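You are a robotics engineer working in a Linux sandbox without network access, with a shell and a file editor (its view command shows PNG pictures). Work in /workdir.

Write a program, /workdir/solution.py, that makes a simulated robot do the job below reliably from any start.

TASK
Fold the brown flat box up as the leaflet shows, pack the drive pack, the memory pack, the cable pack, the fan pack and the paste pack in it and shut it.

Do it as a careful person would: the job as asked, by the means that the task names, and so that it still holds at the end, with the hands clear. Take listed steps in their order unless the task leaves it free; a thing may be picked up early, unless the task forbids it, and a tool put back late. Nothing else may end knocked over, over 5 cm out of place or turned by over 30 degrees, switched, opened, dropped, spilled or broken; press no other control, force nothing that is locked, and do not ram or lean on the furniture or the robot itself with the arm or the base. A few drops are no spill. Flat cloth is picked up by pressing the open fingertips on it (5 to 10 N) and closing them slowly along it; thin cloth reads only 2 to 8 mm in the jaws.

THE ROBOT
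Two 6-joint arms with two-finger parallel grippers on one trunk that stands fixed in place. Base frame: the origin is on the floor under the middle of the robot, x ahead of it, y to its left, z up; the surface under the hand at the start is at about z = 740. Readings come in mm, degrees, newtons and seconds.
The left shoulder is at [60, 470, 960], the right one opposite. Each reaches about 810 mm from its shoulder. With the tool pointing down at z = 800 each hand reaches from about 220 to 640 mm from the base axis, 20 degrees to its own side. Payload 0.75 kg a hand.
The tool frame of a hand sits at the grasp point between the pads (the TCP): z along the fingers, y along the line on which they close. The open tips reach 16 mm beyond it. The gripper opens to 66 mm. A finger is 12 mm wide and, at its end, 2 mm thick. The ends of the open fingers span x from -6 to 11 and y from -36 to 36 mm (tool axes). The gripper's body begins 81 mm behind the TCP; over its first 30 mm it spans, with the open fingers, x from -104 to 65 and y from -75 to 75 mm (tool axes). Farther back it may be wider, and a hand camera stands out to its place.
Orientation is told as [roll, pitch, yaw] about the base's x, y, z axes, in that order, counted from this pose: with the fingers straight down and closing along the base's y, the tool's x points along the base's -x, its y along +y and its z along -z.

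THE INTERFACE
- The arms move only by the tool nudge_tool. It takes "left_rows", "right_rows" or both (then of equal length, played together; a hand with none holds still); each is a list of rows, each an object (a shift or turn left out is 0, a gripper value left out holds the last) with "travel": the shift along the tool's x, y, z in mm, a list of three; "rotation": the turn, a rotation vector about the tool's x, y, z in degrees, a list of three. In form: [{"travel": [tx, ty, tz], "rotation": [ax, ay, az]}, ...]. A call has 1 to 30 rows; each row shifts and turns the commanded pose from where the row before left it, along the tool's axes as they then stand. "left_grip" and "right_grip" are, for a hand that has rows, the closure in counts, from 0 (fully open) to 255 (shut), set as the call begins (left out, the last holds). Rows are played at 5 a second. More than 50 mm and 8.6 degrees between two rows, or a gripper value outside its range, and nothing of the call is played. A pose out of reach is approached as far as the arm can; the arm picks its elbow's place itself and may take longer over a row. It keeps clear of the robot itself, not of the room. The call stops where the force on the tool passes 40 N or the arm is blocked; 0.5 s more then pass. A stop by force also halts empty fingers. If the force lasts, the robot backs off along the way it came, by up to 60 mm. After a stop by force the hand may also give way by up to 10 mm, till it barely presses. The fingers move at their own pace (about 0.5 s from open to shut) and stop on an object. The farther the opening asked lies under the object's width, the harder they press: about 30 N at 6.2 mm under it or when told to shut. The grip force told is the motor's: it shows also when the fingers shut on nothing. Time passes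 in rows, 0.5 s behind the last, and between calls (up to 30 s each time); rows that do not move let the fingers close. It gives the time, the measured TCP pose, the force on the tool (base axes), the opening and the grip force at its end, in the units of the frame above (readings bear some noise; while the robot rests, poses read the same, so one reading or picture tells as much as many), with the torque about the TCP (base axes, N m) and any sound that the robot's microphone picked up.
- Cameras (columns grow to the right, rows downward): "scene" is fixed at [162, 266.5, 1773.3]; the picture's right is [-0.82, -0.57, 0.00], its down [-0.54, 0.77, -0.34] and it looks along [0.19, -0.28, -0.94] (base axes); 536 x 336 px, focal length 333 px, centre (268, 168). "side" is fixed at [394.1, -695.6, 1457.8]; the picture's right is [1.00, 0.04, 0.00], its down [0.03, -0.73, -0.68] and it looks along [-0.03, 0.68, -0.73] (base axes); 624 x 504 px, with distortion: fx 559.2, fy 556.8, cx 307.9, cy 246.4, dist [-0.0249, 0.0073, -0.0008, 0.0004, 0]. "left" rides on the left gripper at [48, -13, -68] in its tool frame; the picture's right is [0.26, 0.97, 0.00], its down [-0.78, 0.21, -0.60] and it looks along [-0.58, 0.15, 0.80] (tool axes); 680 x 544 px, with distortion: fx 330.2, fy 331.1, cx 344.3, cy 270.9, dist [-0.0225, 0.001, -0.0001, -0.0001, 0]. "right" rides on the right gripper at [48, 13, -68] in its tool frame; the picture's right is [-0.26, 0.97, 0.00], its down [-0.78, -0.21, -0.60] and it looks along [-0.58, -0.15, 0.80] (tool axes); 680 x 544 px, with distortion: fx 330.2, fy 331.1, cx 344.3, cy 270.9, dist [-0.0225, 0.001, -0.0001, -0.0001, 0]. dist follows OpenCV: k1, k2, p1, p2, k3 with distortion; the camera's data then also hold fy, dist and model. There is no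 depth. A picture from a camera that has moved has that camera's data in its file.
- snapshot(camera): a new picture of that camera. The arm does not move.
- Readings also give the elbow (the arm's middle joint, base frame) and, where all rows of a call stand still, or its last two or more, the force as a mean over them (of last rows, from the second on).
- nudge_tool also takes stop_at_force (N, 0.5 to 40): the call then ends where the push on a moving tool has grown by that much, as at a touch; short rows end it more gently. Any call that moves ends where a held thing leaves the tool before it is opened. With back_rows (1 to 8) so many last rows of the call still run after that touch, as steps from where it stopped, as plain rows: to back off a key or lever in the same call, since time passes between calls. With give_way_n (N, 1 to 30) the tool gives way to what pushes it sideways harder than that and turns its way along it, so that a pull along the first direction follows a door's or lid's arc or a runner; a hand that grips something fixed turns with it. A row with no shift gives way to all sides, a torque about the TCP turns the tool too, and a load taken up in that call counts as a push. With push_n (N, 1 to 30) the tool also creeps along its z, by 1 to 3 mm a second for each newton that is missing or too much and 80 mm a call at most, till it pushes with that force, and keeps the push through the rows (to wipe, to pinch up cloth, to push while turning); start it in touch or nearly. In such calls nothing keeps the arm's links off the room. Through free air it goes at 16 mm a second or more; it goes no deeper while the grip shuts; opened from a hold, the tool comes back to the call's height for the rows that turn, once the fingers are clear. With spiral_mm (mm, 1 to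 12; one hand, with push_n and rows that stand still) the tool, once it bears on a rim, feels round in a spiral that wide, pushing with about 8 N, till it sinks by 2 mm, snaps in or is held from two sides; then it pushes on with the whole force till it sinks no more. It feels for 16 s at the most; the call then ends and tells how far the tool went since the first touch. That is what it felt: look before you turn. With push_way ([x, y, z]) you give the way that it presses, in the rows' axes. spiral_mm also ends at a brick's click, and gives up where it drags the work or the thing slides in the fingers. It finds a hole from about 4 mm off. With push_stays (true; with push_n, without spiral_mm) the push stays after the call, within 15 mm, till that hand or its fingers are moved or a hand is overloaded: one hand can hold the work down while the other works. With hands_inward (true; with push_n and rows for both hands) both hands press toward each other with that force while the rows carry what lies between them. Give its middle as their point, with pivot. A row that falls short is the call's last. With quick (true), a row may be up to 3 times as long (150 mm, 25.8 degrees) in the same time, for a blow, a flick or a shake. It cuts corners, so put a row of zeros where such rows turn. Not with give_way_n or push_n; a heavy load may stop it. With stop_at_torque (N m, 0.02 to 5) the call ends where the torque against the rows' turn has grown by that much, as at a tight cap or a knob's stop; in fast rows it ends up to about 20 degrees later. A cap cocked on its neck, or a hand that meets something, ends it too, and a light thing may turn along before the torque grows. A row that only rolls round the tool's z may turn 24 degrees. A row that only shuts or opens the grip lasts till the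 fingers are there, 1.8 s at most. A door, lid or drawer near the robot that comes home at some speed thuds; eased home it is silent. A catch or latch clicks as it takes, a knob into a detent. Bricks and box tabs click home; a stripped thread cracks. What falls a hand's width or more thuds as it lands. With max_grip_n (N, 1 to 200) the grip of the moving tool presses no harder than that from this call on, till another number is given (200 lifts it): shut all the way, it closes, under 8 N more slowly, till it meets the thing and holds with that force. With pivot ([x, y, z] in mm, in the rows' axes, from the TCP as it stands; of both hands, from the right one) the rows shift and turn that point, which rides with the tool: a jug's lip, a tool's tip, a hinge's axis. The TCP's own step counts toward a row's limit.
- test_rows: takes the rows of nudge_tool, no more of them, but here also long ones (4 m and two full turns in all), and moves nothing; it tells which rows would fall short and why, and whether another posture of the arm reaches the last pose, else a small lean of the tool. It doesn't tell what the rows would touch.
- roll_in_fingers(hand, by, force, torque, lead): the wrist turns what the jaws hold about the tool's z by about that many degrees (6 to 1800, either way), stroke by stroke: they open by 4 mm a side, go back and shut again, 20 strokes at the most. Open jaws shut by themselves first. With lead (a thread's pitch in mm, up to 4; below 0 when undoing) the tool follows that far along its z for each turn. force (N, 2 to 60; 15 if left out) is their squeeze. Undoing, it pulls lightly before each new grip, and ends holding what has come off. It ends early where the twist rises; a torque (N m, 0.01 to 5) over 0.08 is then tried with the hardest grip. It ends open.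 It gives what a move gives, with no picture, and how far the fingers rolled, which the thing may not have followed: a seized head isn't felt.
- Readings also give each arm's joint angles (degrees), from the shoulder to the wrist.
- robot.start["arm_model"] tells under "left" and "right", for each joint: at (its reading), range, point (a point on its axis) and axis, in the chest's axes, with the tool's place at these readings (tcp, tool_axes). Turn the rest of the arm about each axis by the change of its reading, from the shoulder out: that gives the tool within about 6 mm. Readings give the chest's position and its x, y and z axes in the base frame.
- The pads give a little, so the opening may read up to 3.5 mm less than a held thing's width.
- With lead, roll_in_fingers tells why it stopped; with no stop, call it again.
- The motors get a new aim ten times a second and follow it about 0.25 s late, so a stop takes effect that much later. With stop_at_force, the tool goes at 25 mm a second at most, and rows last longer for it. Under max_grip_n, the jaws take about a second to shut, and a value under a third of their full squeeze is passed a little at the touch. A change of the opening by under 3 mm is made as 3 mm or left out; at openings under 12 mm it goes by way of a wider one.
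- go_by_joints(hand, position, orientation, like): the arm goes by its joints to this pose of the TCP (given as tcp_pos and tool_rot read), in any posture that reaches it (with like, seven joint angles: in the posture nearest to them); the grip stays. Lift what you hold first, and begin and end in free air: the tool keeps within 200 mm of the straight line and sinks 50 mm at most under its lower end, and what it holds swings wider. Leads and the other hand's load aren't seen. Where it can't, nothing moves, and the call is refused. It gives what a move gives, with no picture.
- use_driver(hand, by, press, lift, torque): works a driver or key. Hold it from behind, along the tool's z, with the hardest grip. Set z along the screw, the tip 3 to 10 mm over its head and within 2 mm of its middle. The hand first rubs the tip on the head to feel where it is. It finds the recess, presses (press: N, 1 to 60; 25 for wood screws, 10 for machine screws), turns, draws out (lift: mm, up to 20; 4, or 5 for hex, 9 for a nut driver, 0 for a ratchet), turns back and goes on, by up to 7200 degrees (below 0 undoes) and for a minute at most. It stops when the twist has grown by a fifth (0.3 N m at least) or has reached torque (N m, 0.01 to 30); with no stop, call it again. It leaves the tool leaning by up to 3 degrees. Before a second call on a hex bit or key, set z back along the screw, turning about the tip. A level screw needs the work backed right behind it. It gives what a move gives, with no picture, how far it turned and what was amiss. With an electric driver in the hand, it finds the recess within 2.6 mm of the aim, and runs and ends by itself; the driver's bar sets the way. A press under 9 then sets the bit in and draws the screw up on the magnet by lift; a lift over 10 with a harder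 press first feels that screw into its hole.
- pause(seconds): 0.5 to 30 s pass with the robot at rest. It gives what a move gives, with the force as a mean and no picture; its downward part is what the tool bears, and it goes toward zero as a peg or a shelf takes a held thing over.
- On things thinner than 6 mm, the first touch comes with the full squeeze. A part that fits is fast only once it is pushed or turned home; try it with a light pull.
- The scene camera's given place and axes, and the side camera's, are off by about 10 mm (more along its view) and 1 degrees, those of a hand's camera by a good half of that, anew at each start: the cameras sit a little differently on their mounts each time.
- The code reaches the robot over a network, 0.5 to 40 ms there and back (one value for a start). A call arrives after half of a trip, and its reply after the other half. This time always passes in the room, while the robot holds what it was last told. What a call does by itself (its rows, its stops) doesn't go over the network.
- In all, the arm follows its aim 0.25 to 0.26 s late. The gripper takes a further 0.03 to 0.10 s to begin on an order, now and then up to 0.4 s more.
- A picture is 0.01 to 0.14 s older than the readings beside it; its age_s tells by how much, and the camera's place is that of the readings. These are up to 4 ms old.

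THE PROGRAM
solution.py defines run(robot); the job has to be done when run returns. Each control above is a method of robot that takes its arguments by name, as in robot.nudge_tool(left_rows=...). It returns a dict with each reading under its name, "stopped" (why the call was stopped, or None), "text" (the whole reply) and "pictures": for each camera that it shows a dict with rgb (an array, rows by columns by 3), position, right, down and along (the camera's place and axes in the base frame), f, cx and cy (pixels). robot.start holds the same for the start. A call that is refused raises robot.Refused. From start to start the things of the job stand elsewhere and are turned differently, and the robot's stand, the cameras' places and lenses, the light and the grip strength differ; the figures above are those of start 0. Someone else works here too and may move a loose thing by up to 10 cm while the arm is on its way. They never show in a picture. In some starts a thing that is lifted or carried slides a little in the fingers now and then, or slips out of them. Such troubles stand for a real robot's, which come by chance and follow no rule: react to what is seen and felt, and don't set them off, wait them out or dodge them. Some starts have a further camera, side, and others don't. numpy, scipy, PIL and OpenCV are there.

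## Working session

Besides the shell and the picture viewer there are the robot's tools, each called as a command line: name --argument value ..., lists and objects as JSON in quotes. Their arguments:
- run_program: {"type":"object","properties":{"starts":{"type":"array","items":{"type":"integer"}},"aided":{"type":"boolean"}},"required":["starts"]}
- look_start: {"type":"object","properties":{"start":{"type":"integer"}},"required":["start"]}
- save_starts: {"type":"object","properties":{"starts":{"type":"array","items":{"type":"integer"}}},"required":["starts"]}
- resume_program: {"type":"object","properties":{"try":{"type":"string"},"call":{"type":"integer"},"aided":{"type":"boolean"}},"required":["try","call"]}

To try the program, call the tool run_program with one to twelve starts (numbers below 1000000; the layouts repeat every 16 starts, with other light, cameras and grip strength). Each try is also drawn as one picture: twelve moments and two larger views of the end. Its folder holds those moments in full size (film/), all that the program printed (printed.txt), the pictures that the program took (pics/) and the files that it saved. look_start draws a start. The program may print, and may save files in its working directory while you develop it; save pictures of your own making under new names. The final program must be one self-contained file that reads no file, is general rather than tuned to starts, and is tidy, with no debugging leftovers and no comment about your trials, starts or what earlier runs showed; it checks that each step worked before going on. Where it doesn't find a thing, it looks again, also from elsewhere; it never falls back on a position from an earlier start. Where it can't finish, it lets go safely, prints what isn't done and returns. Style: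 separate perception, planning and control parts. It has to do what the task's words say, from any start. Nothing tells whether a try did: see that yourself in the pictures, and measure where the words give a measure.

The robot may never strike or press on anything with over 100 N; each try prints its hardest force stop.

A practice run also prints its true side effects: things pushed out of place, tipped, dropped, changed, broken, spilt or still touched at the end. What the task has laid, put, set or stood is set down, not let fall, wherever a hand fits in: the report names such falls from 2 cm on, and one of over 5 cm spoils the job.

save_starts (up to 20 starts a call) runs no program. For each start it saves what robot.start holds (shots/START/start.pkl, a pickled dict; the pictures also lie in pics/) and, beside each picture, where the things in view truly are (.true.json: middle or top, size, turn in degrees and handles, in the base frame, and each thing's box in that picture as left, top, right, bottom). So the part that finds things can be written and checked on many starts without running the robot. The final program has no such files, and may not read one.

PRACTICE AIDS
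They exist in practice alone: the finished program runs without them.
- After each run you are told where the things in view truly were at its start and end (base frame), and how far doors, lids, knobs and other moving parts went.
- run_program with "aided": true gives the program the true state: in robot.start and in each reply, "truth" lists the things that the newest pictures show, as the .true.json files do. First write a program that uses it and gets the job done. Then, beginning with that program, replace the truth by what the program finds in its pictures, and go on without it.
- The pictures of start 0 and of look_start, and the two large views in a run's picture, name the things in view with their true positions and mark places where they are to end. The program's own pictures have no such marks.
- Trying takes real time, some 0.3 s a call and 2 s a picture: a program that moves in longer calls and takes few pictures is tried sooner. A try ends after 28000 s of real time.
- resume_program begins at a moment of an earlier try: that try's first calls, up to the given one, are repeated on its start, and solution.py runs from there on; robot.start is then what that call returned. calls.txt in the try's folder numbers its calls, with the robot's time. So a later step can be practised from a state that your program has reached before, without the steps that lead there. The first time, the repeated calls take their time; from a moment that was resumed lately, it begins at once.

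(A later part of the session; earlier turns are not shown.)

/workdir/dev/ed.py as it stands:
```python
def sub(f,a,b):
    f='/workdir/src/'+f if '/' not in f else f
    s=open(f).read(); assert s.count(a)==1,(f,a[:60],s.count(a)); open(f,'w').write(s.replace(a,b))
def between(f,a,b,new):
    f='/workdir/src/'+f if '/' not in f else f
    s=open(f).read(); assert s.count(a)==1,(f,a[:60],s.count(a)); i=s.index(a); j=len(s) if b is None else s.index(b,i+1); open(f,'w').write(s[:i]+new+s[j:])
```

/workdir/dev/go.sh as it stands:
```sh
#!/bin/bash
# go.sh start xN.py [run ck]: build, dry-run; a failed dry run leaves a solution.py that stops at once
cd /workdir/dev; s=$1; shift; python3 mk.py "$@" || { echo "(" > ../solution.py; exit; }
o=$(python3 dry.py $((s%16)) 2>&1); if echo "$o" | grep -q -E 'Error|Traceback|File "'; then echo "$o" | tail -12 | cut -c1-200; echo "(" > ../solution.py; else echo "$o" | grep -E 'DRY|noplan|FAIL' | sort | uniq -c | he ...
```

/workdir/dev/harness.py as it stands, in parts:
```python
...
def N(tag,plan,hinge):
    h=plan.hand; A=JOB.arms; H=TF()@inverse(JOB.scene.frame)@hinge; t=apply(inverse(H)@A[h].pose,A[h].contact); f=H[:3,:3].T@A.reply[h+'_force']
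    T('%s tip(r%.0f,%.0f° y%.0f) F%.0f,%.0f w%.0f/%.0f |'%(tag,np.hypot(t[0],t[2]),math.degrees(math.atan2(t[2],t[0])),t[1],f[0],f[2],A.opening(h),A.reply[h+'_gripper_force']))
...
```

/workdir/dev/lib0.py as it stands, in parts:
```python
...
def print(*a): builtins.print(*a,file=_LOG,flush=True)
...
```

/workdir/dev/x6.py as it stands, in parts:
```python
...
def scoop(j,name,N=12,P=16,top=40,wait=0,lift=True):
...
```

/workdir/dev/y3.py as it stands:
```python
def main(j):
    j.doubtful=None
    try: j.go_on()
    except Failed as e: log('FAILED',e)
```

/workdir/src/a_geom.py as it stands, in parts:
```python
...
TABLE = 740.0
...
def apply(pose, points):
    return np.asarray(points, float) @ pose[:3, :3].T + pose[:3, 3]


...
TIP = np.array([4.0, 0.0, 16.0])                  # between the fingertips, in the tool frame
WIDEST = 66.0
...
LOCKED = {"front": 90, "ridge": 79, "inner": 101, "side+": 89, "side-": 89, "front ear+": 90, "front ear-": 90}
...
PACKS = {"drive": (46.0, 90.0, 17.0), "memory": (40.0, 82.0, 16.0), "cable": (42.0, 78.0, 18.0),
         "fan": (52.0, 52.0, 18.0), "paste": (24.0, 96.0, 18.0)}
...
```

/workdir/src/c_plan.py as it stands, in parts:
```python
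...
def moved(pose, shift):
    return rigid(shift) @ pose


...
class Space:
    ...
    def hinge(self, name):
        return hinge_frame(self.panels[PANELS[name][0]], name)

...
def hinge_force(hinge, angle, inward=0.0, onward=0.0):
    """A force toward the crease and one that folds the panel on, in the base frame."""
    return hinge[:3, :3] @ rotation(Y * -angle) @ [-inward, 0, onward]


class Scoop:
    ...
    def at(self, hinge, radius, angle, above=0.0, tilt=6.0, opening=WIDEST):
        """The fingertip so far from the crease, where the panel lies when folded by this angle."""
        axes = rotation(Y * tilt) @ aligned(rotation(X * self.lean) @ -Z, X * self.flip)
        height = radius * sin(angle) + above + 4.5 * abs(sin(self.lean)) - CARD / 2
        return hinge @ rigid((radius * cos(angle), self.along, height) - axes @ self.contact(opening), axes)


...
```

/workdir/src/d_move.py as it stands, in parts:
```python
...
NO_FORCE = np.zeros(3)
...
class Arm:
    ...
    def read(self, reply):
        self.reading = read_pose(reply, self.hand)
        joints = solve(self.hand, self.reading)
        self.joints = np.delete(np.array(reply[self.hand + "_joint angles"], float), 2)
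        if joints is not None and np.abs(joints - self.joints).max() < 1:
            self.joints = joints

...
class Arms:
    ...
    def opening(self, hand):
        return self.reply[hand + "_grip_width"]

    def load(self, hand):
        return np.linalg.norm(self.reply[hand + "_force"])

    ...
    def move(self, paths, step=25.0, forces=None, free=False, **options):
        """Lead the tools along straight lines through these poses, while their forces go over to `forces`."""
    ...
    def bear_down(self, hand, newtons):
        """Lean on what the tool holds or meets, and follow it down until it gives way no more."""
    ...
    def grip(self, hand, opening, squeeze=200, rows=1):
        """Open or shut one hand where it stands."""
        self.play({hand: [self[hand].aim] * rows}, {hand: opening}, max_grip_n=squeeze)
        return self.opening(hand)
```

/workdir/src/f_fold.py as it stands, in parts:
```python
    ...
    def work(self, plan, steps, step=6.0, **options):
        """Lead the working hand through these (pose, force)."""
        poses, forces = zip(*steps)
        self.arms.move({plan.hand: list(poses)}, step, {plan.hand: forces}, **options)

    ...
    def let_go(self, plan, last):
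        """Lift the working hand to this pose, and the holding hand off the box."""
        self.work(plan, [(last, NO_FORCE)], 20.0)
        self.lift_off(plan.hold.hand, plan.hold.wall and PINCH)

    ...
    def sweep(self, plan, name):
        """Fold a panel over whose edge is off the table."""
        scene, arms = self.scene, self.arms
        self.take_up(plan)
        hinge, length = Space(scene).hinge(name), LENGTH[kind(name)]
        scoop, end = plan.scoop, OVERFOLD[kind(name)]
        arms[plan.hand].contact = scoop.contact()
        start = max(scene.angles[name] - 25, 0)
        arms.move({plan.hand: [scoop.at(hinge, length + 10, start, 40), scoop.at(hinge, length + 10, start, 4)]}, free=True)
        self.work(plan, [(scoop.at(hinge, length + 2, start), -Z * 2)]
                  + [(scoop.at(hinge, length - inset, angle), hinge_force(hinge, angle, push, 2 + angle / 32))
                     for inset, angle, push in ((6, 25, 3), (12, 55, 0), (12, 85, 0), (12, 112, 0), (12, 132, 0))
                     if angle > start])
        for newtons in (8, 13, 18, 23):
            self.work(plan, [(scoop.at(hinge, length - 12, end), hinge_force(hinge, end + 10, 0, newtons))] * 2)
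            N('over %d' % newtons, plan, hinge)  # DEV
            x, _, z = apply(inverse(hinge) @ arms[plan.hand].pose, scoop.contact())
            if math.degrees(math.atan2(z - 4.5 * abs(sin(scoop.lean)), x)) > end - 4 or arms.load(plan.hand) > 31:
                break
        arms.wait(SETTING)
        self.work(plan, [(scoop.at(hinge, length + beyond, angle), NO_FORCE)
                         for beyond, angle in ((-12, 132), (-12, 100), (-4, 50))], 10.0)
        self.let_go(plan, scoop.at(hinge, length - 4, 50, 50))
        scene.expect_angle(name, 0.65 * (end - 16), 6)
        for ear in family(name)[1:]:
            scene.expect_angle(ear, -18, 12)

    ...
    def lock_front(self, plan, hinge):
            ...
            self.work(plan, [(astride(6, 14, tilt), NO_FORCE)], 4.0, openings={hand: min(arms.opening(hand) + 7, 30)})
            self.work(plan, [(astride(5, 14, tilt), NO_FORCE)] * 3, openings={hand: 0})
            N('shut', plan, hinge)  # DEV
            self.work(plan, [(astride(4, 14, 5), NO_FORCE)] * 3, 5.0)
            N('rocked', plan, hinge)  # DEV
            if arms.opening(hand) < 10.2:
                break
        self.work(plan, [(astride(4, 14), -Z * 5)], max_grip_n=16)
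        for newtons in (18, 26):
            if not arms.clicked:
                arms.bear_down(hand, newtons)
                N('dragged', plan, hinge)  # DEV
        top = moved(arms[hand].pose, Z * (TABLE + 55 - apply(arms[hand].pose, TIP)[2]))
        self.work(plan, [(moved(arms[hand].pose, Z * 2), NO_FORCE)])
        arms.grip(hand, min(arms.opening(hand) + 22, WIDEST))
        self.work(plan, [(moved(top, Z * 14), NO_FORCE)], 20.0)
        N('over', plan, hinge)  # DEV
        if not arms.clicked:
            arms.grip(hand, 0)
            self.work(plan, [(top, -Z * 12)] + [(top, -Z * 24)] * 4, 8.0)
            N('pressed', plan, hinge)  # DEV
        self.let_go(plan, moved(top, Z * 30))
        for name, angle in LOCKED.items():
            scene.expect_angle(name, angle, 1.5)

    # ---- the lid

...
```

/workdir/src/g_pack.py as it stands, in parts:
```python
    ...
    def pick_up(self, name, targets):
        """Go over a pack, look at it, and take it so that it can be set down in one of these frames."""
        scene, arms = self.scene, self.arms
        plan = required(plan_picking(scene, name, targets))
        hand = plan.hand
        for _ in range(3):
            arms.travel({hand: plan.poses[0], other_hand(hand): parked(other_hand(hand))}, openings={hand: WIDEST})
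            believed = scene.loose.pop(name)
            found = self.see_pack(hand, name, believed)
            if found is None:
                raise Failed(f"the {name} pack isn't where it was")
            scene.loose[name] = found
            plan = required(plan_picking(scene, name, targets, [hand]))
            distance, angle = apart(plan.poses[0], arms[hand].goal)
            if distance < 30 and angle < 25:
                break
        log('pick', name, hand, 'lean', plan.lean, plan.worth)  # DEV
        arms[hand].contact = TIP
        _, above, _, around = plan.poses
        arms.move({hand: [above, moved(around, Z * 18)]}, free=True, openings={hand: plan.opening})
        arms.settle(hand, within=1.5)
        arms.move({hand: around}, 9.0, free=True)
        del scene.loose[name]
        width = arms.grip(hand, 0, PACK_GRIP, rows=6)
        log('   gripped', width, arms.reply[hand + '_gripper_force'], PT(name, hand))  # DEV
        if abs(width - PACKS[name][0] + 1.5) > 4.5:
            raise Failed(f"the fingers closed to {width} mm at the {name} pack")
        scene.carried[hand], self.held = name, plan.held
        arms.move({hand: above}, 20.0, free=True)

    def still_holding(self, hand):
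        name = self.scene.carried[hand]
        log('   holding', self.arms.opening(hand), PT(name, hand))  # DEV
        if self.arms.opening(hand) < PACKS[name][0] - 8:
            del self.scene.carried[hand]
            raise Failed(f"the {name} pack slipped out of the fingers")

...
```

```bash
cd /workdir && grep -B9 -A3 "left hand's fingers closed" runs/063_start46/log.txt | sed -E 's/ [-+b](bear|fear|side)=[-0-9]+//g; s/the commanded pose.*//' | cut -c1-160;  grep -B6 -A3 "passed its limit at 40" runs/063_start47/log.txt | sed -E 's/ [-+b](bear|fear)=[-0-9]+//g; s/the commanded pose.*//' | cut -c1-160; grep -h -E "^\[[0-9]+\] see" runs/063*/log.txt | awk '{print $3,$4}' | sort -k2 -n | head -8 | tr '\n' ';'; grep -h -E "^find" runs/063*/log.txt | awk '{print $2,$3}' | sort -k2 -n | head -8 | tr '\n' ';'; grep -h ROUTE runs/063*/log.txt | awk '{print $NF}' | sort -n | uniq -c | tr '\n' ';'
```

```text
[339] over tip(r17,106° y1) F5,3 w2/20 | (422, -46, 742, 1, 0) fwall=90 innerwall=100 flap=105 walltop=81
[349] t=565 SURVEY [418 -44   2] e [-1.2 -1.7 -0.5] mf 0.000 m 0.29/683 flap=55(58)
CK 15 349
>> bending wing+ worth 33.6
left room 20.0 pen 6.0 hold front 19.6 0.0
[353]   look est-true [-1.  -2.4 -0.4] mf 0.000 m 0.27/550
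[359]   look est-true [-0.4 -2.9 -0.3] mf 0.000 m 0.25/499
[360] tipped tip(r246,92° y27) F-11,-4 w66/0 | (389, -48, 820, 1, 32) fwall=90 innerwall=98 +wing=1 walltop=81
[361] round tip(r188,101° y-2) F13,-0 w66/0 | (389, -48, 820, 2, 33) fwall=90 innerwall=98 +wing=1 walltop=81
FAILED: the left hand's fingers closed to 0.0 mm
[362] failed (389, -48, 820, 2, 33) fwall=90 innerwall=98 +wing=1 walltop=81
[371] t=588 SURVEY [396 -51   1] e [-1.2 -1.7 -0.7] mf 0.000 m 0.26/627 ridge=72(81) wing+=2
CK 17 371
[129] t=218 SURVEY [427 -89  -7] e [ 3.9 -3.7  0.2] mf 0.001 m 0.29/616 side+=94 fe+=-39 be+=-40
CK 04 129
>> raising side- worth 15.6
left room 20.0 pen 7.1 hold None 20.0 11.5
[133]   look est-true [ 3.5 -3.7  0.2] mf 0.001 m 0.22/361
[138]   look est-true [ 3.5 -3.8  0.2] mf 0.002 m 0.21/316
  !! 141 ['stopped in row 3 (left hand): the force on the tool passed its limit at 40 N (the readings are from after the stop); 
FAILED: the arms were stopped (stopped in row 3 (left hand): the force on the tool passed its limit at 40 N (the readings are from after the stop); 
[141] failed (432, -90, 741, -11, 0) -side=127 +side=92
[150] t=257 SURVEY [ 457 -101  -10] e [ 4.5 -4.  -0.4] mf 0.001 m 0.29/563 side-=67(67) fe-=-2(-1) be-=-1(-0)
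CK 06 150
paste 0.40;paste 0.42;paste 0.43;paste 0.48;paste 0.51;paste 0.52;paste 0.57;cable 0.58;drive 0.5;drive 0.5;paste 0.5;drive 0.6;drive 0.6;drive 0.6;drive 0.6;drive 0.6;      1 2;      2 4;      2 5;
```

```bash
cd /workdir && for d in runs/06[023]*; do echo -n "${d: -2}: "; grep -E "^\[[0-9]+\] tipped" $d/log.txt | grep fwall=90 | sed -E 's/.*\(([-0-9]+), ([-0-9]+), ([0-9]+), ([-0-9]+), ([0-9]+)\).*/\3|\5/' | tr '\n' ' '; grep -m1 -E "over tip.*w2" $d/log.txt | grep -o -E "w2/[0-9]+" || echo; done; grep -h -E "^\[[0-9]+\] see paste" runs/063*/log.txt | awk '{print $4}' | tr '\n' ' '
```

```text
16: 765|16 844|44 814|44 766|15 w2/30
17: 763|14 841|44 814|44 763|15 w2/24
18: 
19: 765|16 842|45 812|43 765|16 w2/33
21: 764|15 838|43 811|44 766|16 w2/33
22: 765|16 844|44 814|44 764|15 w2/31
24: 765|15 844|44 812|43 763|15 w2/28
25: 765|16 844|44 811|43 766|16 w2/33
26: 764|15 839|43 811|43 765|15 w2/33
27: 
28: 764|15 842|44 815|43 765|16 w2/30
29: 764|15 839|43 811|43 764|15 w2/29
30: 765|16 842|44 816|43 765|16 w2/23
31: 763|14 840|44 811|43 763|14 w2/24
32: 766|16 842|44 812|44 766|16 w2/32
34: 765|16 839|43 811|44 765|15 w2/32
35: 
39: 765|16 839|44 813|44 765|16 w2/33
40: 
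41: 
42: 770|16 843|44 814|43 765|16 w2/32
43: 765|15 841|44 814|43 765|16 w2/28
44: 768|15 841|45 813|45 764|15 w2/33
45: 
46: 764|15 820|32 835|42 811|43 764|15 w2/20
47: 764|15 842|44 812|43 764|15 w2/29
48: 766|15 842|44 813|44 765|15 w2/25
49: 764|15 839|44 815|43 765|16 w2/33
50: 764|15 843|44 812|44 768|16 w2/33
51: 765|15 838|44 810|42 765|16 w2/33
52: 766|16 841|44 815|44 764|15 w2/32
53: 770|16 840|44 812|43 764|15 w2/33
0.93 0.92 0.40 0.93 0.64 0.92 0.52 0.90 0.65 0.92 0.92 0.74 0.48 0.93 0.68 0.94 0.57 0.81 0.43 0.93 0.70 0.94 0.51 0.82 0.42 0.94 0.58 
```

```bash
cd /workdir; for d in 060_start19 060_start25 063_start44 063_start48 063_start51; do echo -n "$d: "; sed -n '/click/,$p' runs/$d/log.txt | grep walltop | sed -E 's/^\[[0-9]+\] ([a-z]+).*walltop=([0-9]+).*/\1:\2/' | awk -F: '{if($2!=p)printf "%s ",$0; p=$2}'; echo; done; python3 - <<'EOF'
import json,glob
seen=set()
for f in glob.glob('/workdir/shots/100/pics/*.true.json'):
    d=json.load(open(f)); d=d if isinstance(d,list) else [v for v in d.values() if isinstance(v,list)][0]
    for x in d:
        if x['name'] not in seen and ('wall top' in x['name'] or 'inside' in x['name'] or 'flap' in x['name']): print(str(x)[:330])
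        seen.add(x['name'])
print([s for s in seen if 'brown' not in s])
EOF
```

```text
060_start19: dragged:80 pressed:87 tipped:88 down:87 tipped:86 tipped:85 raised:86 close:84 
060_start25: dragged:80 pressed:85 tipped:84 raised:85 failed:84 left:83 
063_start44: pressed:85 tipped:84 close:83 left:82 
063_start48: dragged:80 over:81 raised:82 left:81 tuck:84 
063_start51: dragged:80 raised:81 close:80 
{'name': 'brown flat box inside', 'top': [464.0, -94.0, 743.0], 'size': [176.0, 136.0], 'yaw': -5.0}
{'name': 'brown flat box wall top', 'centre': [450.0, -238.0, 741.0], 'moves': 'turns', 'axis': [-1.0, 0.09, 0.0], 'pivot': [451.0, -234.0, 741.0], 'now': -0.0, 'shut_open': [90.0, 0.0], 'box': [305, 190, 382, 210]}
{'name': 'brown flat box lid flap', 'centre': [495.0, 228.0, 741.0], 'handles': [[496.0, 243.0, 741.0]], 'moves': 'turns', 'axis': [1.0, -0.09, 0.0], 'pivot': [493.0, 206.0, 741.0], 'now': 0.0, 'shut_open': [90.0, 0.0], 'box': [213, 305, 303, 346]}
['fan pack', 'drive pack', 'paste pack', 'cable pack', 'memory pack']
```

View /workdir/runs/063_start51/film.png

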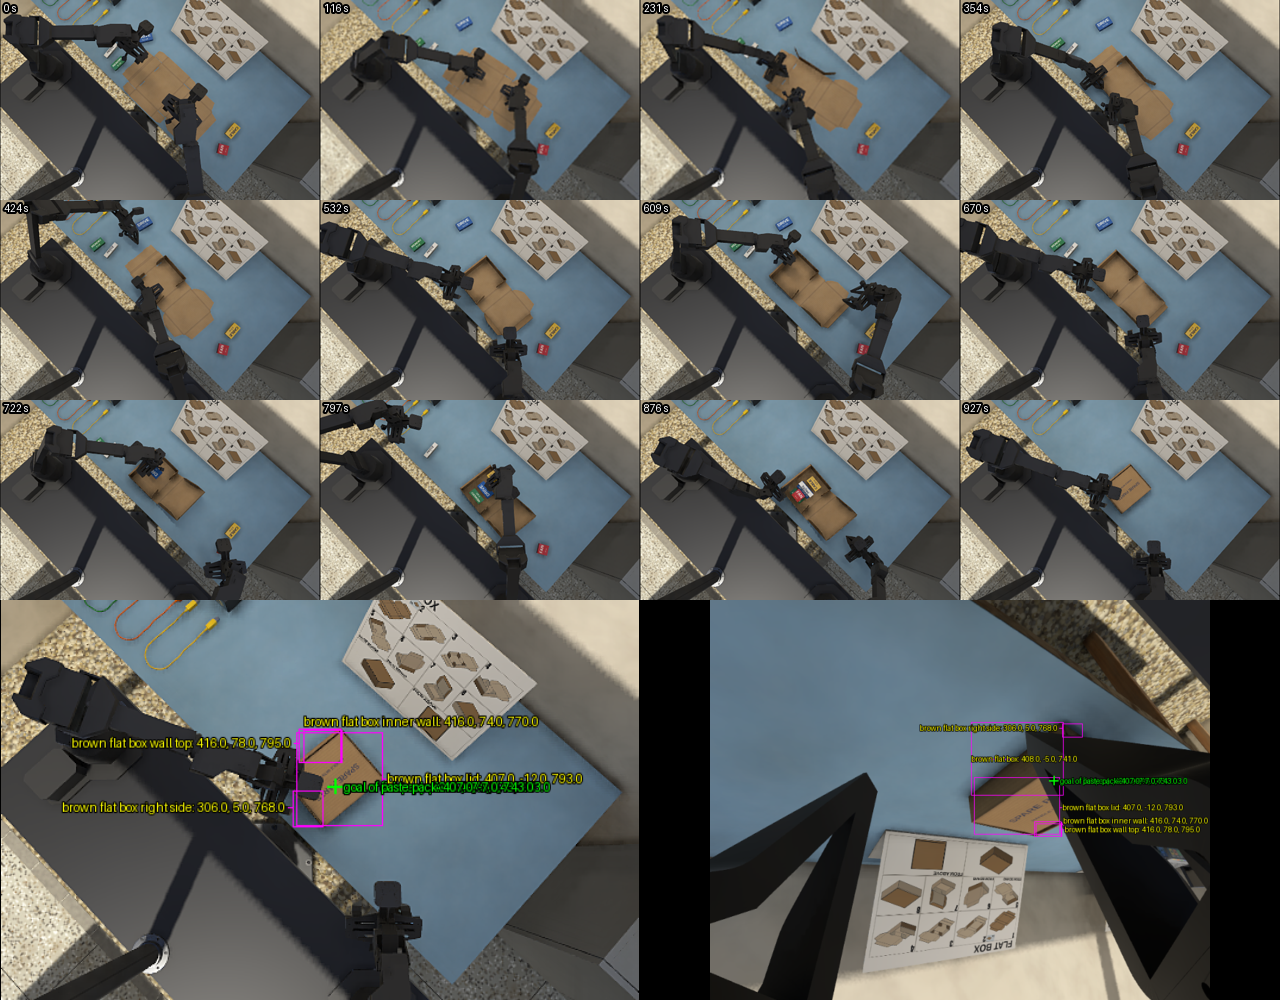

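```bash
cd /workdir && grep -c click runs/06[023]*/log.txt | cut -d: -f2 | tr '\n' ' '; cat > /tmp/e.py <<'EOF'
exec(open('/workdir/dev/ed.py').read())
between('f_fold.py','        for newtons in (18, 26):','        for name, angle in LOCKED.items():','''        for newtons in (18, 26):
            if not arms.clicked and arms.load(hand) < 26:
                arms.bear_down(hand, newtons)
                N('dragged', plan, hinge)  # DEV
        top = moved(arms[hand].pose, Z * (TABLE + 55 - apply(arms[hand].pose, TIP)[2]))
        self.work(plan, [(moved(arms[hand].pose, Z * 2), NO_FORCE)])
        arms.grip(hand, min(arms.opening(hand) + 22, WIDEST))
        self.work(plan, [(moved(top, Z * 14), NO_FORCE)], 20.0)
        arms.grip(hand, 0)
        for inward in (0, 2.5, 5, 7.5):
            spot = moved(top, hinge[:3, 0] * -inward)
            arms.move({hand: moved(spot, Z * 10)}, free=True)
            self.work(plan, [(spot, -Z * 12)] + [(spot, -Z * 24)] * 4, 8.0)
            N('pressed', plan, hinge)  # DEV
            self.work(plan, [(spot, NO_FORCE), (moved(spot, Z * 14), NO_FORCE)], 20.0)
            N('off', plan, hinge)  # DEV
        self.let_go(plan, moved(top, Z * 30))
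''')
sub('f_fold.py','''        for newtons in (8, 13, 18, 23):
            self.work(plan, [(scoop.at(hinge, length - 12, end), hinge_force(hinge, end + 10, 0, newtons))] * 2)
''','''        for short, newtons in ((8, 7), (0, 8), (0, 13), (0, 18), (0, 23)):
            self.work(plan, [(scoop.at(hinge, length - 12, end - short), hinge_force(hinge, end + 10, 0, newtons))] * 2)
''')
sub('g_pack.py','if abs(width - PACKS[name][0] + 1.5) > 4.5:','if not -9 < width - PACKS[name][0] < 3:')
sub('g_pack.py','PACKS[name][0] - 8:','PACKS[name][0] - 11:')
EOF
python3 /tmp/e.py; dev/go.sh 45 y3.py 063_start45 11
```

```text
1 1 0 1 1 1 1 1 1 0 1 1 1 1 1 1 0 1 0 0 1 1 1 0 1 1 1 1 1 1 1 1 resume /workdir/runs/063_start45/ 298
built
```

resume_program --try "063_start45" --call 298 --aided true

```text
start 45: the program ran to its end; ended at 538 s after 53 calls; force stops 0; side effects: none; picture: runs/065_start45/film.png
truly, at the start (base frame, mm): brown flat box middle [369.0, -12.0, 741.0], turned 15.0 degrees; drive pack middle [549.0, 269.0, 748.0], turned 71.0 degrees; brown flat box inside top [368.0, -11.0, 743.0], turned 15.0 degrees; memory pack middle [262.0, 401.0, 748.0], turned -110.0 degrees; cable pack middle [526.0, -467.0, 749.0], turned 130.0 degrees; fan pack middle [375.0, -380.0, 749.0], turned 14.0 degrees; paste pack middle [463.0, 424.0, 749.0], turned -145.0 degrees; brown flat box left front ear middle [274.0, -154.0, 741.0], turned to -0.0 degrees (shut 90.0, open 0.0); brown flat box front wall middle [398.0, -122.0, 741.0], turned to -0.0 degrees (shut 90.0, open 0.0); brown flat box wall top middle [406.0, -151.0, 741.0], turned to -0.0 degrees (shut 90.0, open 0.0); brown flat box inner wall middle [413.0, -179.0, 741.0], turned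 to -0.0 degrees (shut 90.0, open 0.0); brown flat box left side middle [245.0, -45.0, 741.0], turned to 0.0 degrees (shut 90.0, open 0.0); brown flat box lid middle [311.0, 202.0, 741.0], turned to 0.0 degrees (shut 90.0, open 0.0); brown flat box back wall middle [339.0, 97.0, 741.0], turned to -0.0 degrees (shut 90.0, open 0.0); brown flat box left lid wing middle [197.0, 174.0, 741.0], turned to 0.0 degrees (shut 90.0, open 0.0); brown flat box right lid wing middle [424.0, 235.0, 741.0], turned to 0.0 degrees (shut 90.0, open 0.0)
truly, at the end (base frame, mm): brown flat box middle [409.0, -45.0, 741.0], turned 6.0 degrees; drive pack middle [625.0, 326.0, 748.0], turned 75.0 degrees; brown flat box inside top [409.0, -43.0, 743.0], turned 6.0 degrees; memory pack middle [325.0, 475.0, 748.0], turned -88.0 degrees; cable pack middle [526.0, -467.0, 749.0], turned 130.0 degrees; fan pack middle [375.0, -380.0, 749.0], turned 14.0 degrees; paste pack middle [449.0, 500.0, 749.0], turned -86.0 degrees; brown flat box wall top middle [418.0, -128.0, 794.0], turned to 91.8 degrees (shut 90.0, open 0.0); brown flat box inner wall middle [417.0, -124.0, 768.0], turned to 87.5 degrees (shut 90.0, open 0.0); brown flat box front wall middle [418.0, -131.0, 768.0], turned to 89.5 degrees (shut 90.0, open 0.0); brown flat box right front ear middle [490.0, -120.0, 768.0], turned to 89.6 degrees (shut 90.0, open 0.0); brown flat box right side middle [510.0, -34.0, 768.0], turned to 89.3 degrees (shut 90.0, open 0.0); brown flat box left front ear middle [346.0, -136.0, 768.0], turned to 89.6 degrees (shut 90.0, open 0.0); brown flat box right back ear middle [472.0, 44.0, 768.0], turned to 94.2 degrees (shut 90.0, open 0.0); brown flat box left side middle [308.0, -56.0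, 768.0], turned to 90.1 degrees (shut 90.0, open 0.0); brown flat box back wall middle [396.0, 68.0, 742.0], turned to 1.5 degrees (shut 90.0, open 0.0)
truly, parts that move: brown flat box left front ear turns from 90 (shut) to 0 (open) degrees: -0 at the start, -0 to 92.2 on the way, 89.6 at the end; brown flat box front wall turns from 90 (shut) to 0 (open) degrees: -0 at the start, -0 to 90.6 on the way, 89.5 at the end; brown flat box wall top turns from 90 (shut) to 0 (open) degrees: -0 at the start, -0.1 to 97.3 on the way, 91.8 at the end; brown flat box inner wall turns from 90 (shut) to 0 (open) degrees: -0 at the start, -0 to 110.1 on the way, 87.5 at the end; brown flat box left side turns from 90 (shut) to 0 (open) degrees: 0 at the start, 0 to 90.2 on the way, 90.1 at the end; brown flat box lid turns from 90 (shut) to 0 (open) degrees: 0 at the start, -1.8 to 0 on the way, -1.8 at the end; brown flat box back wall turns from 90 (shut) to 0 (open) degrees: -0 at the start, -0 to 2.1 on the way, 1.5 at the end; brown flat box left lid wing turns from 90 (shut) to 0 (open) degrees: 0 at the start, 0 to 0 on the way, 0 at the end
```

```bash
cd /workdir && sed -n '/low tip/,$p' runs/065_start45/log.txt | sed -E 's/ [-+b](bear|wing|wall|fear)=[-0-9]+//g; s/the commanded pose.*//' | cut -c1-160
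```

```text
[319] low tip(r11,99° y4) F5,6 w30/2 | (410, -37, 741, 4, 0) fwall=89 innerwall=58 -side=90 +side=90 walltop=97
  !! 320 ['stopped in row 1 (right hand): the held thing left the tool; 
[322] shut tip(r15,87° y5) F-4,2 w26/20 | (408, -39, 744, 5, 1) fwall=91 innerwall=72 -side=90 +side=90 walltop=89
[323] rocked tip(r15,71° y4) F-1,1 w13/22 | (408, -39, 741, 5, 0) fwall=89 innerwall=102 -side=90 +side=88 walltop=71
[325] shut tip(r19,67° y9) F-3,4 w9/23 | (408, -37, 741, 4, 0) fwall=90 innerwall=110 -side=90 +side=88 walltop=70
[326] rocked tip(r18,68° y10) F1,-1 w9/22 | (408, -37, 742, 4, 0) fwall=90 innerwall=110 -side=90 +side=88 walltop=70
  !! 329 ['heard: click, click']
[331] dragged tip(r9,34° y9) F-0,14 w9/13 | (408, -37, 741, 4, 0) fwall=90 innerwall=100 -side=90 +side=89 walltop=80
[337] pressed tip(r53,86° y7) F-2,31 w0/17 | (408, -38, 741, 5, 0) fwall=90 innerwall=88 -side=90 +side=89 walltop=91
[338] off tip(r67,87° y10) F-1,-5 w0/18 | (408, -38, 742, 5, 0) fwall=90 innerwall=88 -side=90 +side=89 walltop=91
[340] pressed tip(r34,99° y4) F-5,10 w0/18 | (401, -47, 741, 6, 0) fwall=90 innerwall=87 -side=90 +side=89 walltop=92
[341] off tip(r68,96° y13) F-1,-5 w0/17 | (401, -47, 743, 6, 1) fwall=90 innerwall=87 -side=90 +side=89 walltop=92
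[343] pressed tip(r35,99° y3) F-2,9 w0/17 | (400, -48, 741, 6, 0) fwall=90 innerwall=87 -side=90 +side=89 walltop=92
[344] off tip(r68,98° y15) F-2,-5 w0/17 | (399, -48, 743, 6, 1) fwall=90 innerwall=87 -side=90 +side=89 walltop=92
[346] pressed tip(r34,100° y3) F-3,9 w0/17 | (399, -48, 741, 6, 0) fwall=90 innerwall=88 -side=90 +side=89 walltop=92
[347] off tip(r69,99° y15) F-2,-5 w0/18 | (398, -48, 743, 6, 1) fwall=90 innerwall=88 -side=90 +side=89 walltop=92
```

```bash
cd /workdir && ls src dev && wc -l src/* && cat dev/go.sh && cat dev/mk.py && ls runs | tail -8
```

```text
dev:
calfit.pkl
calfit.py
calmodel.py
cam.py
dry.py
dyn.py
e1.py
e2.py
e3.py
e4.py
e5.py
e6.py
e7.py
e8.py
ed.py
f1.py
f2.py
f3.py
fing.py
fing2.py
fl.pkl
fm.py
go.sh
hand.py
harness.py
kin.py
last.sh
lg.sh
lib0.py
mk.py
mk.sh
mont.py
mos.py
pl.py
sv.py
t1.py
t_cal.py
tf.py
tl.py
top.py
tp.py
tq.py
tr.py
ts.py
x1.py
x10.py
x11.py
x12.py
x13.py
x14.py
x15.py
x16.py
x17.py
x18.py
x19.py
x2.py
x3.py
x4.py
x5.py
x6.py
x7.py
x8.py
x9.py
xc.py
y1.py
y2.py
y3.py

src:
a_geom.py
b_see.py
b_see2.py
c_plan.py
c_steps.py
d_move.py
e_job.py
f_fold.py
g_pack.py
   277 src/a_geom.py
   443 src/b_see.py
   235 src/b_see2.py
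   284 src/c_plan.py
   572 src/c_steps.py
   223 src/d_move.py
   138 src/e_job.py
   384 src/f_fold.py
   240 src/g_pack.py
  2796 total
#!/bin/bash
# go.sh start xN.py [run ck]: build, dry-run; a failed dry run leaves a solution.py that stops at once
cd /workdir/dev; s=$1; shift; python3 mk.py "$@" || { echo "(" > ../solution.py; exit; }
o=$(python3 dry.py $((s%16)) 2>&1); if echo "$o" | grep -q -E 'Error|Traceback|File "'; then echo "$o" | tail -12 | cut -c1-200; echo "(" > ../solution.py; else echo "$o" | grep -E 'DRY|noplan|FAIL' | sort | uniq -c | head -5; echo built; fi
import sys,glob,base64,pickle
src=''.join(open(f).read() for f in sorted(glob.glob('/workdir/src/[a-y]_*.py')))
R=None
if len(sys.argv)>2:
    d=glob.glob(f'/workdir/runs/{sys.argv[2]}*/')[0]; raw=open(d+f'ck_{sys.argv[3]}.pkl','rb').read(); R=base64.b64encode(raw); print('resume',d,pickle.loads(raw)[0])
out=src+open('/workdir/dev/harness.py').read()+f'\nRESUME={R!r}\n'+open('/workdir/dev/'+sys.argv[1]).read()
compile(out,'solution.py','exec'); open('/workdir/solution.py','w').write(out)
063_start48
063_start49
063_start50
063_start51
063_start52
063_start53
064_start45
065_start45
```

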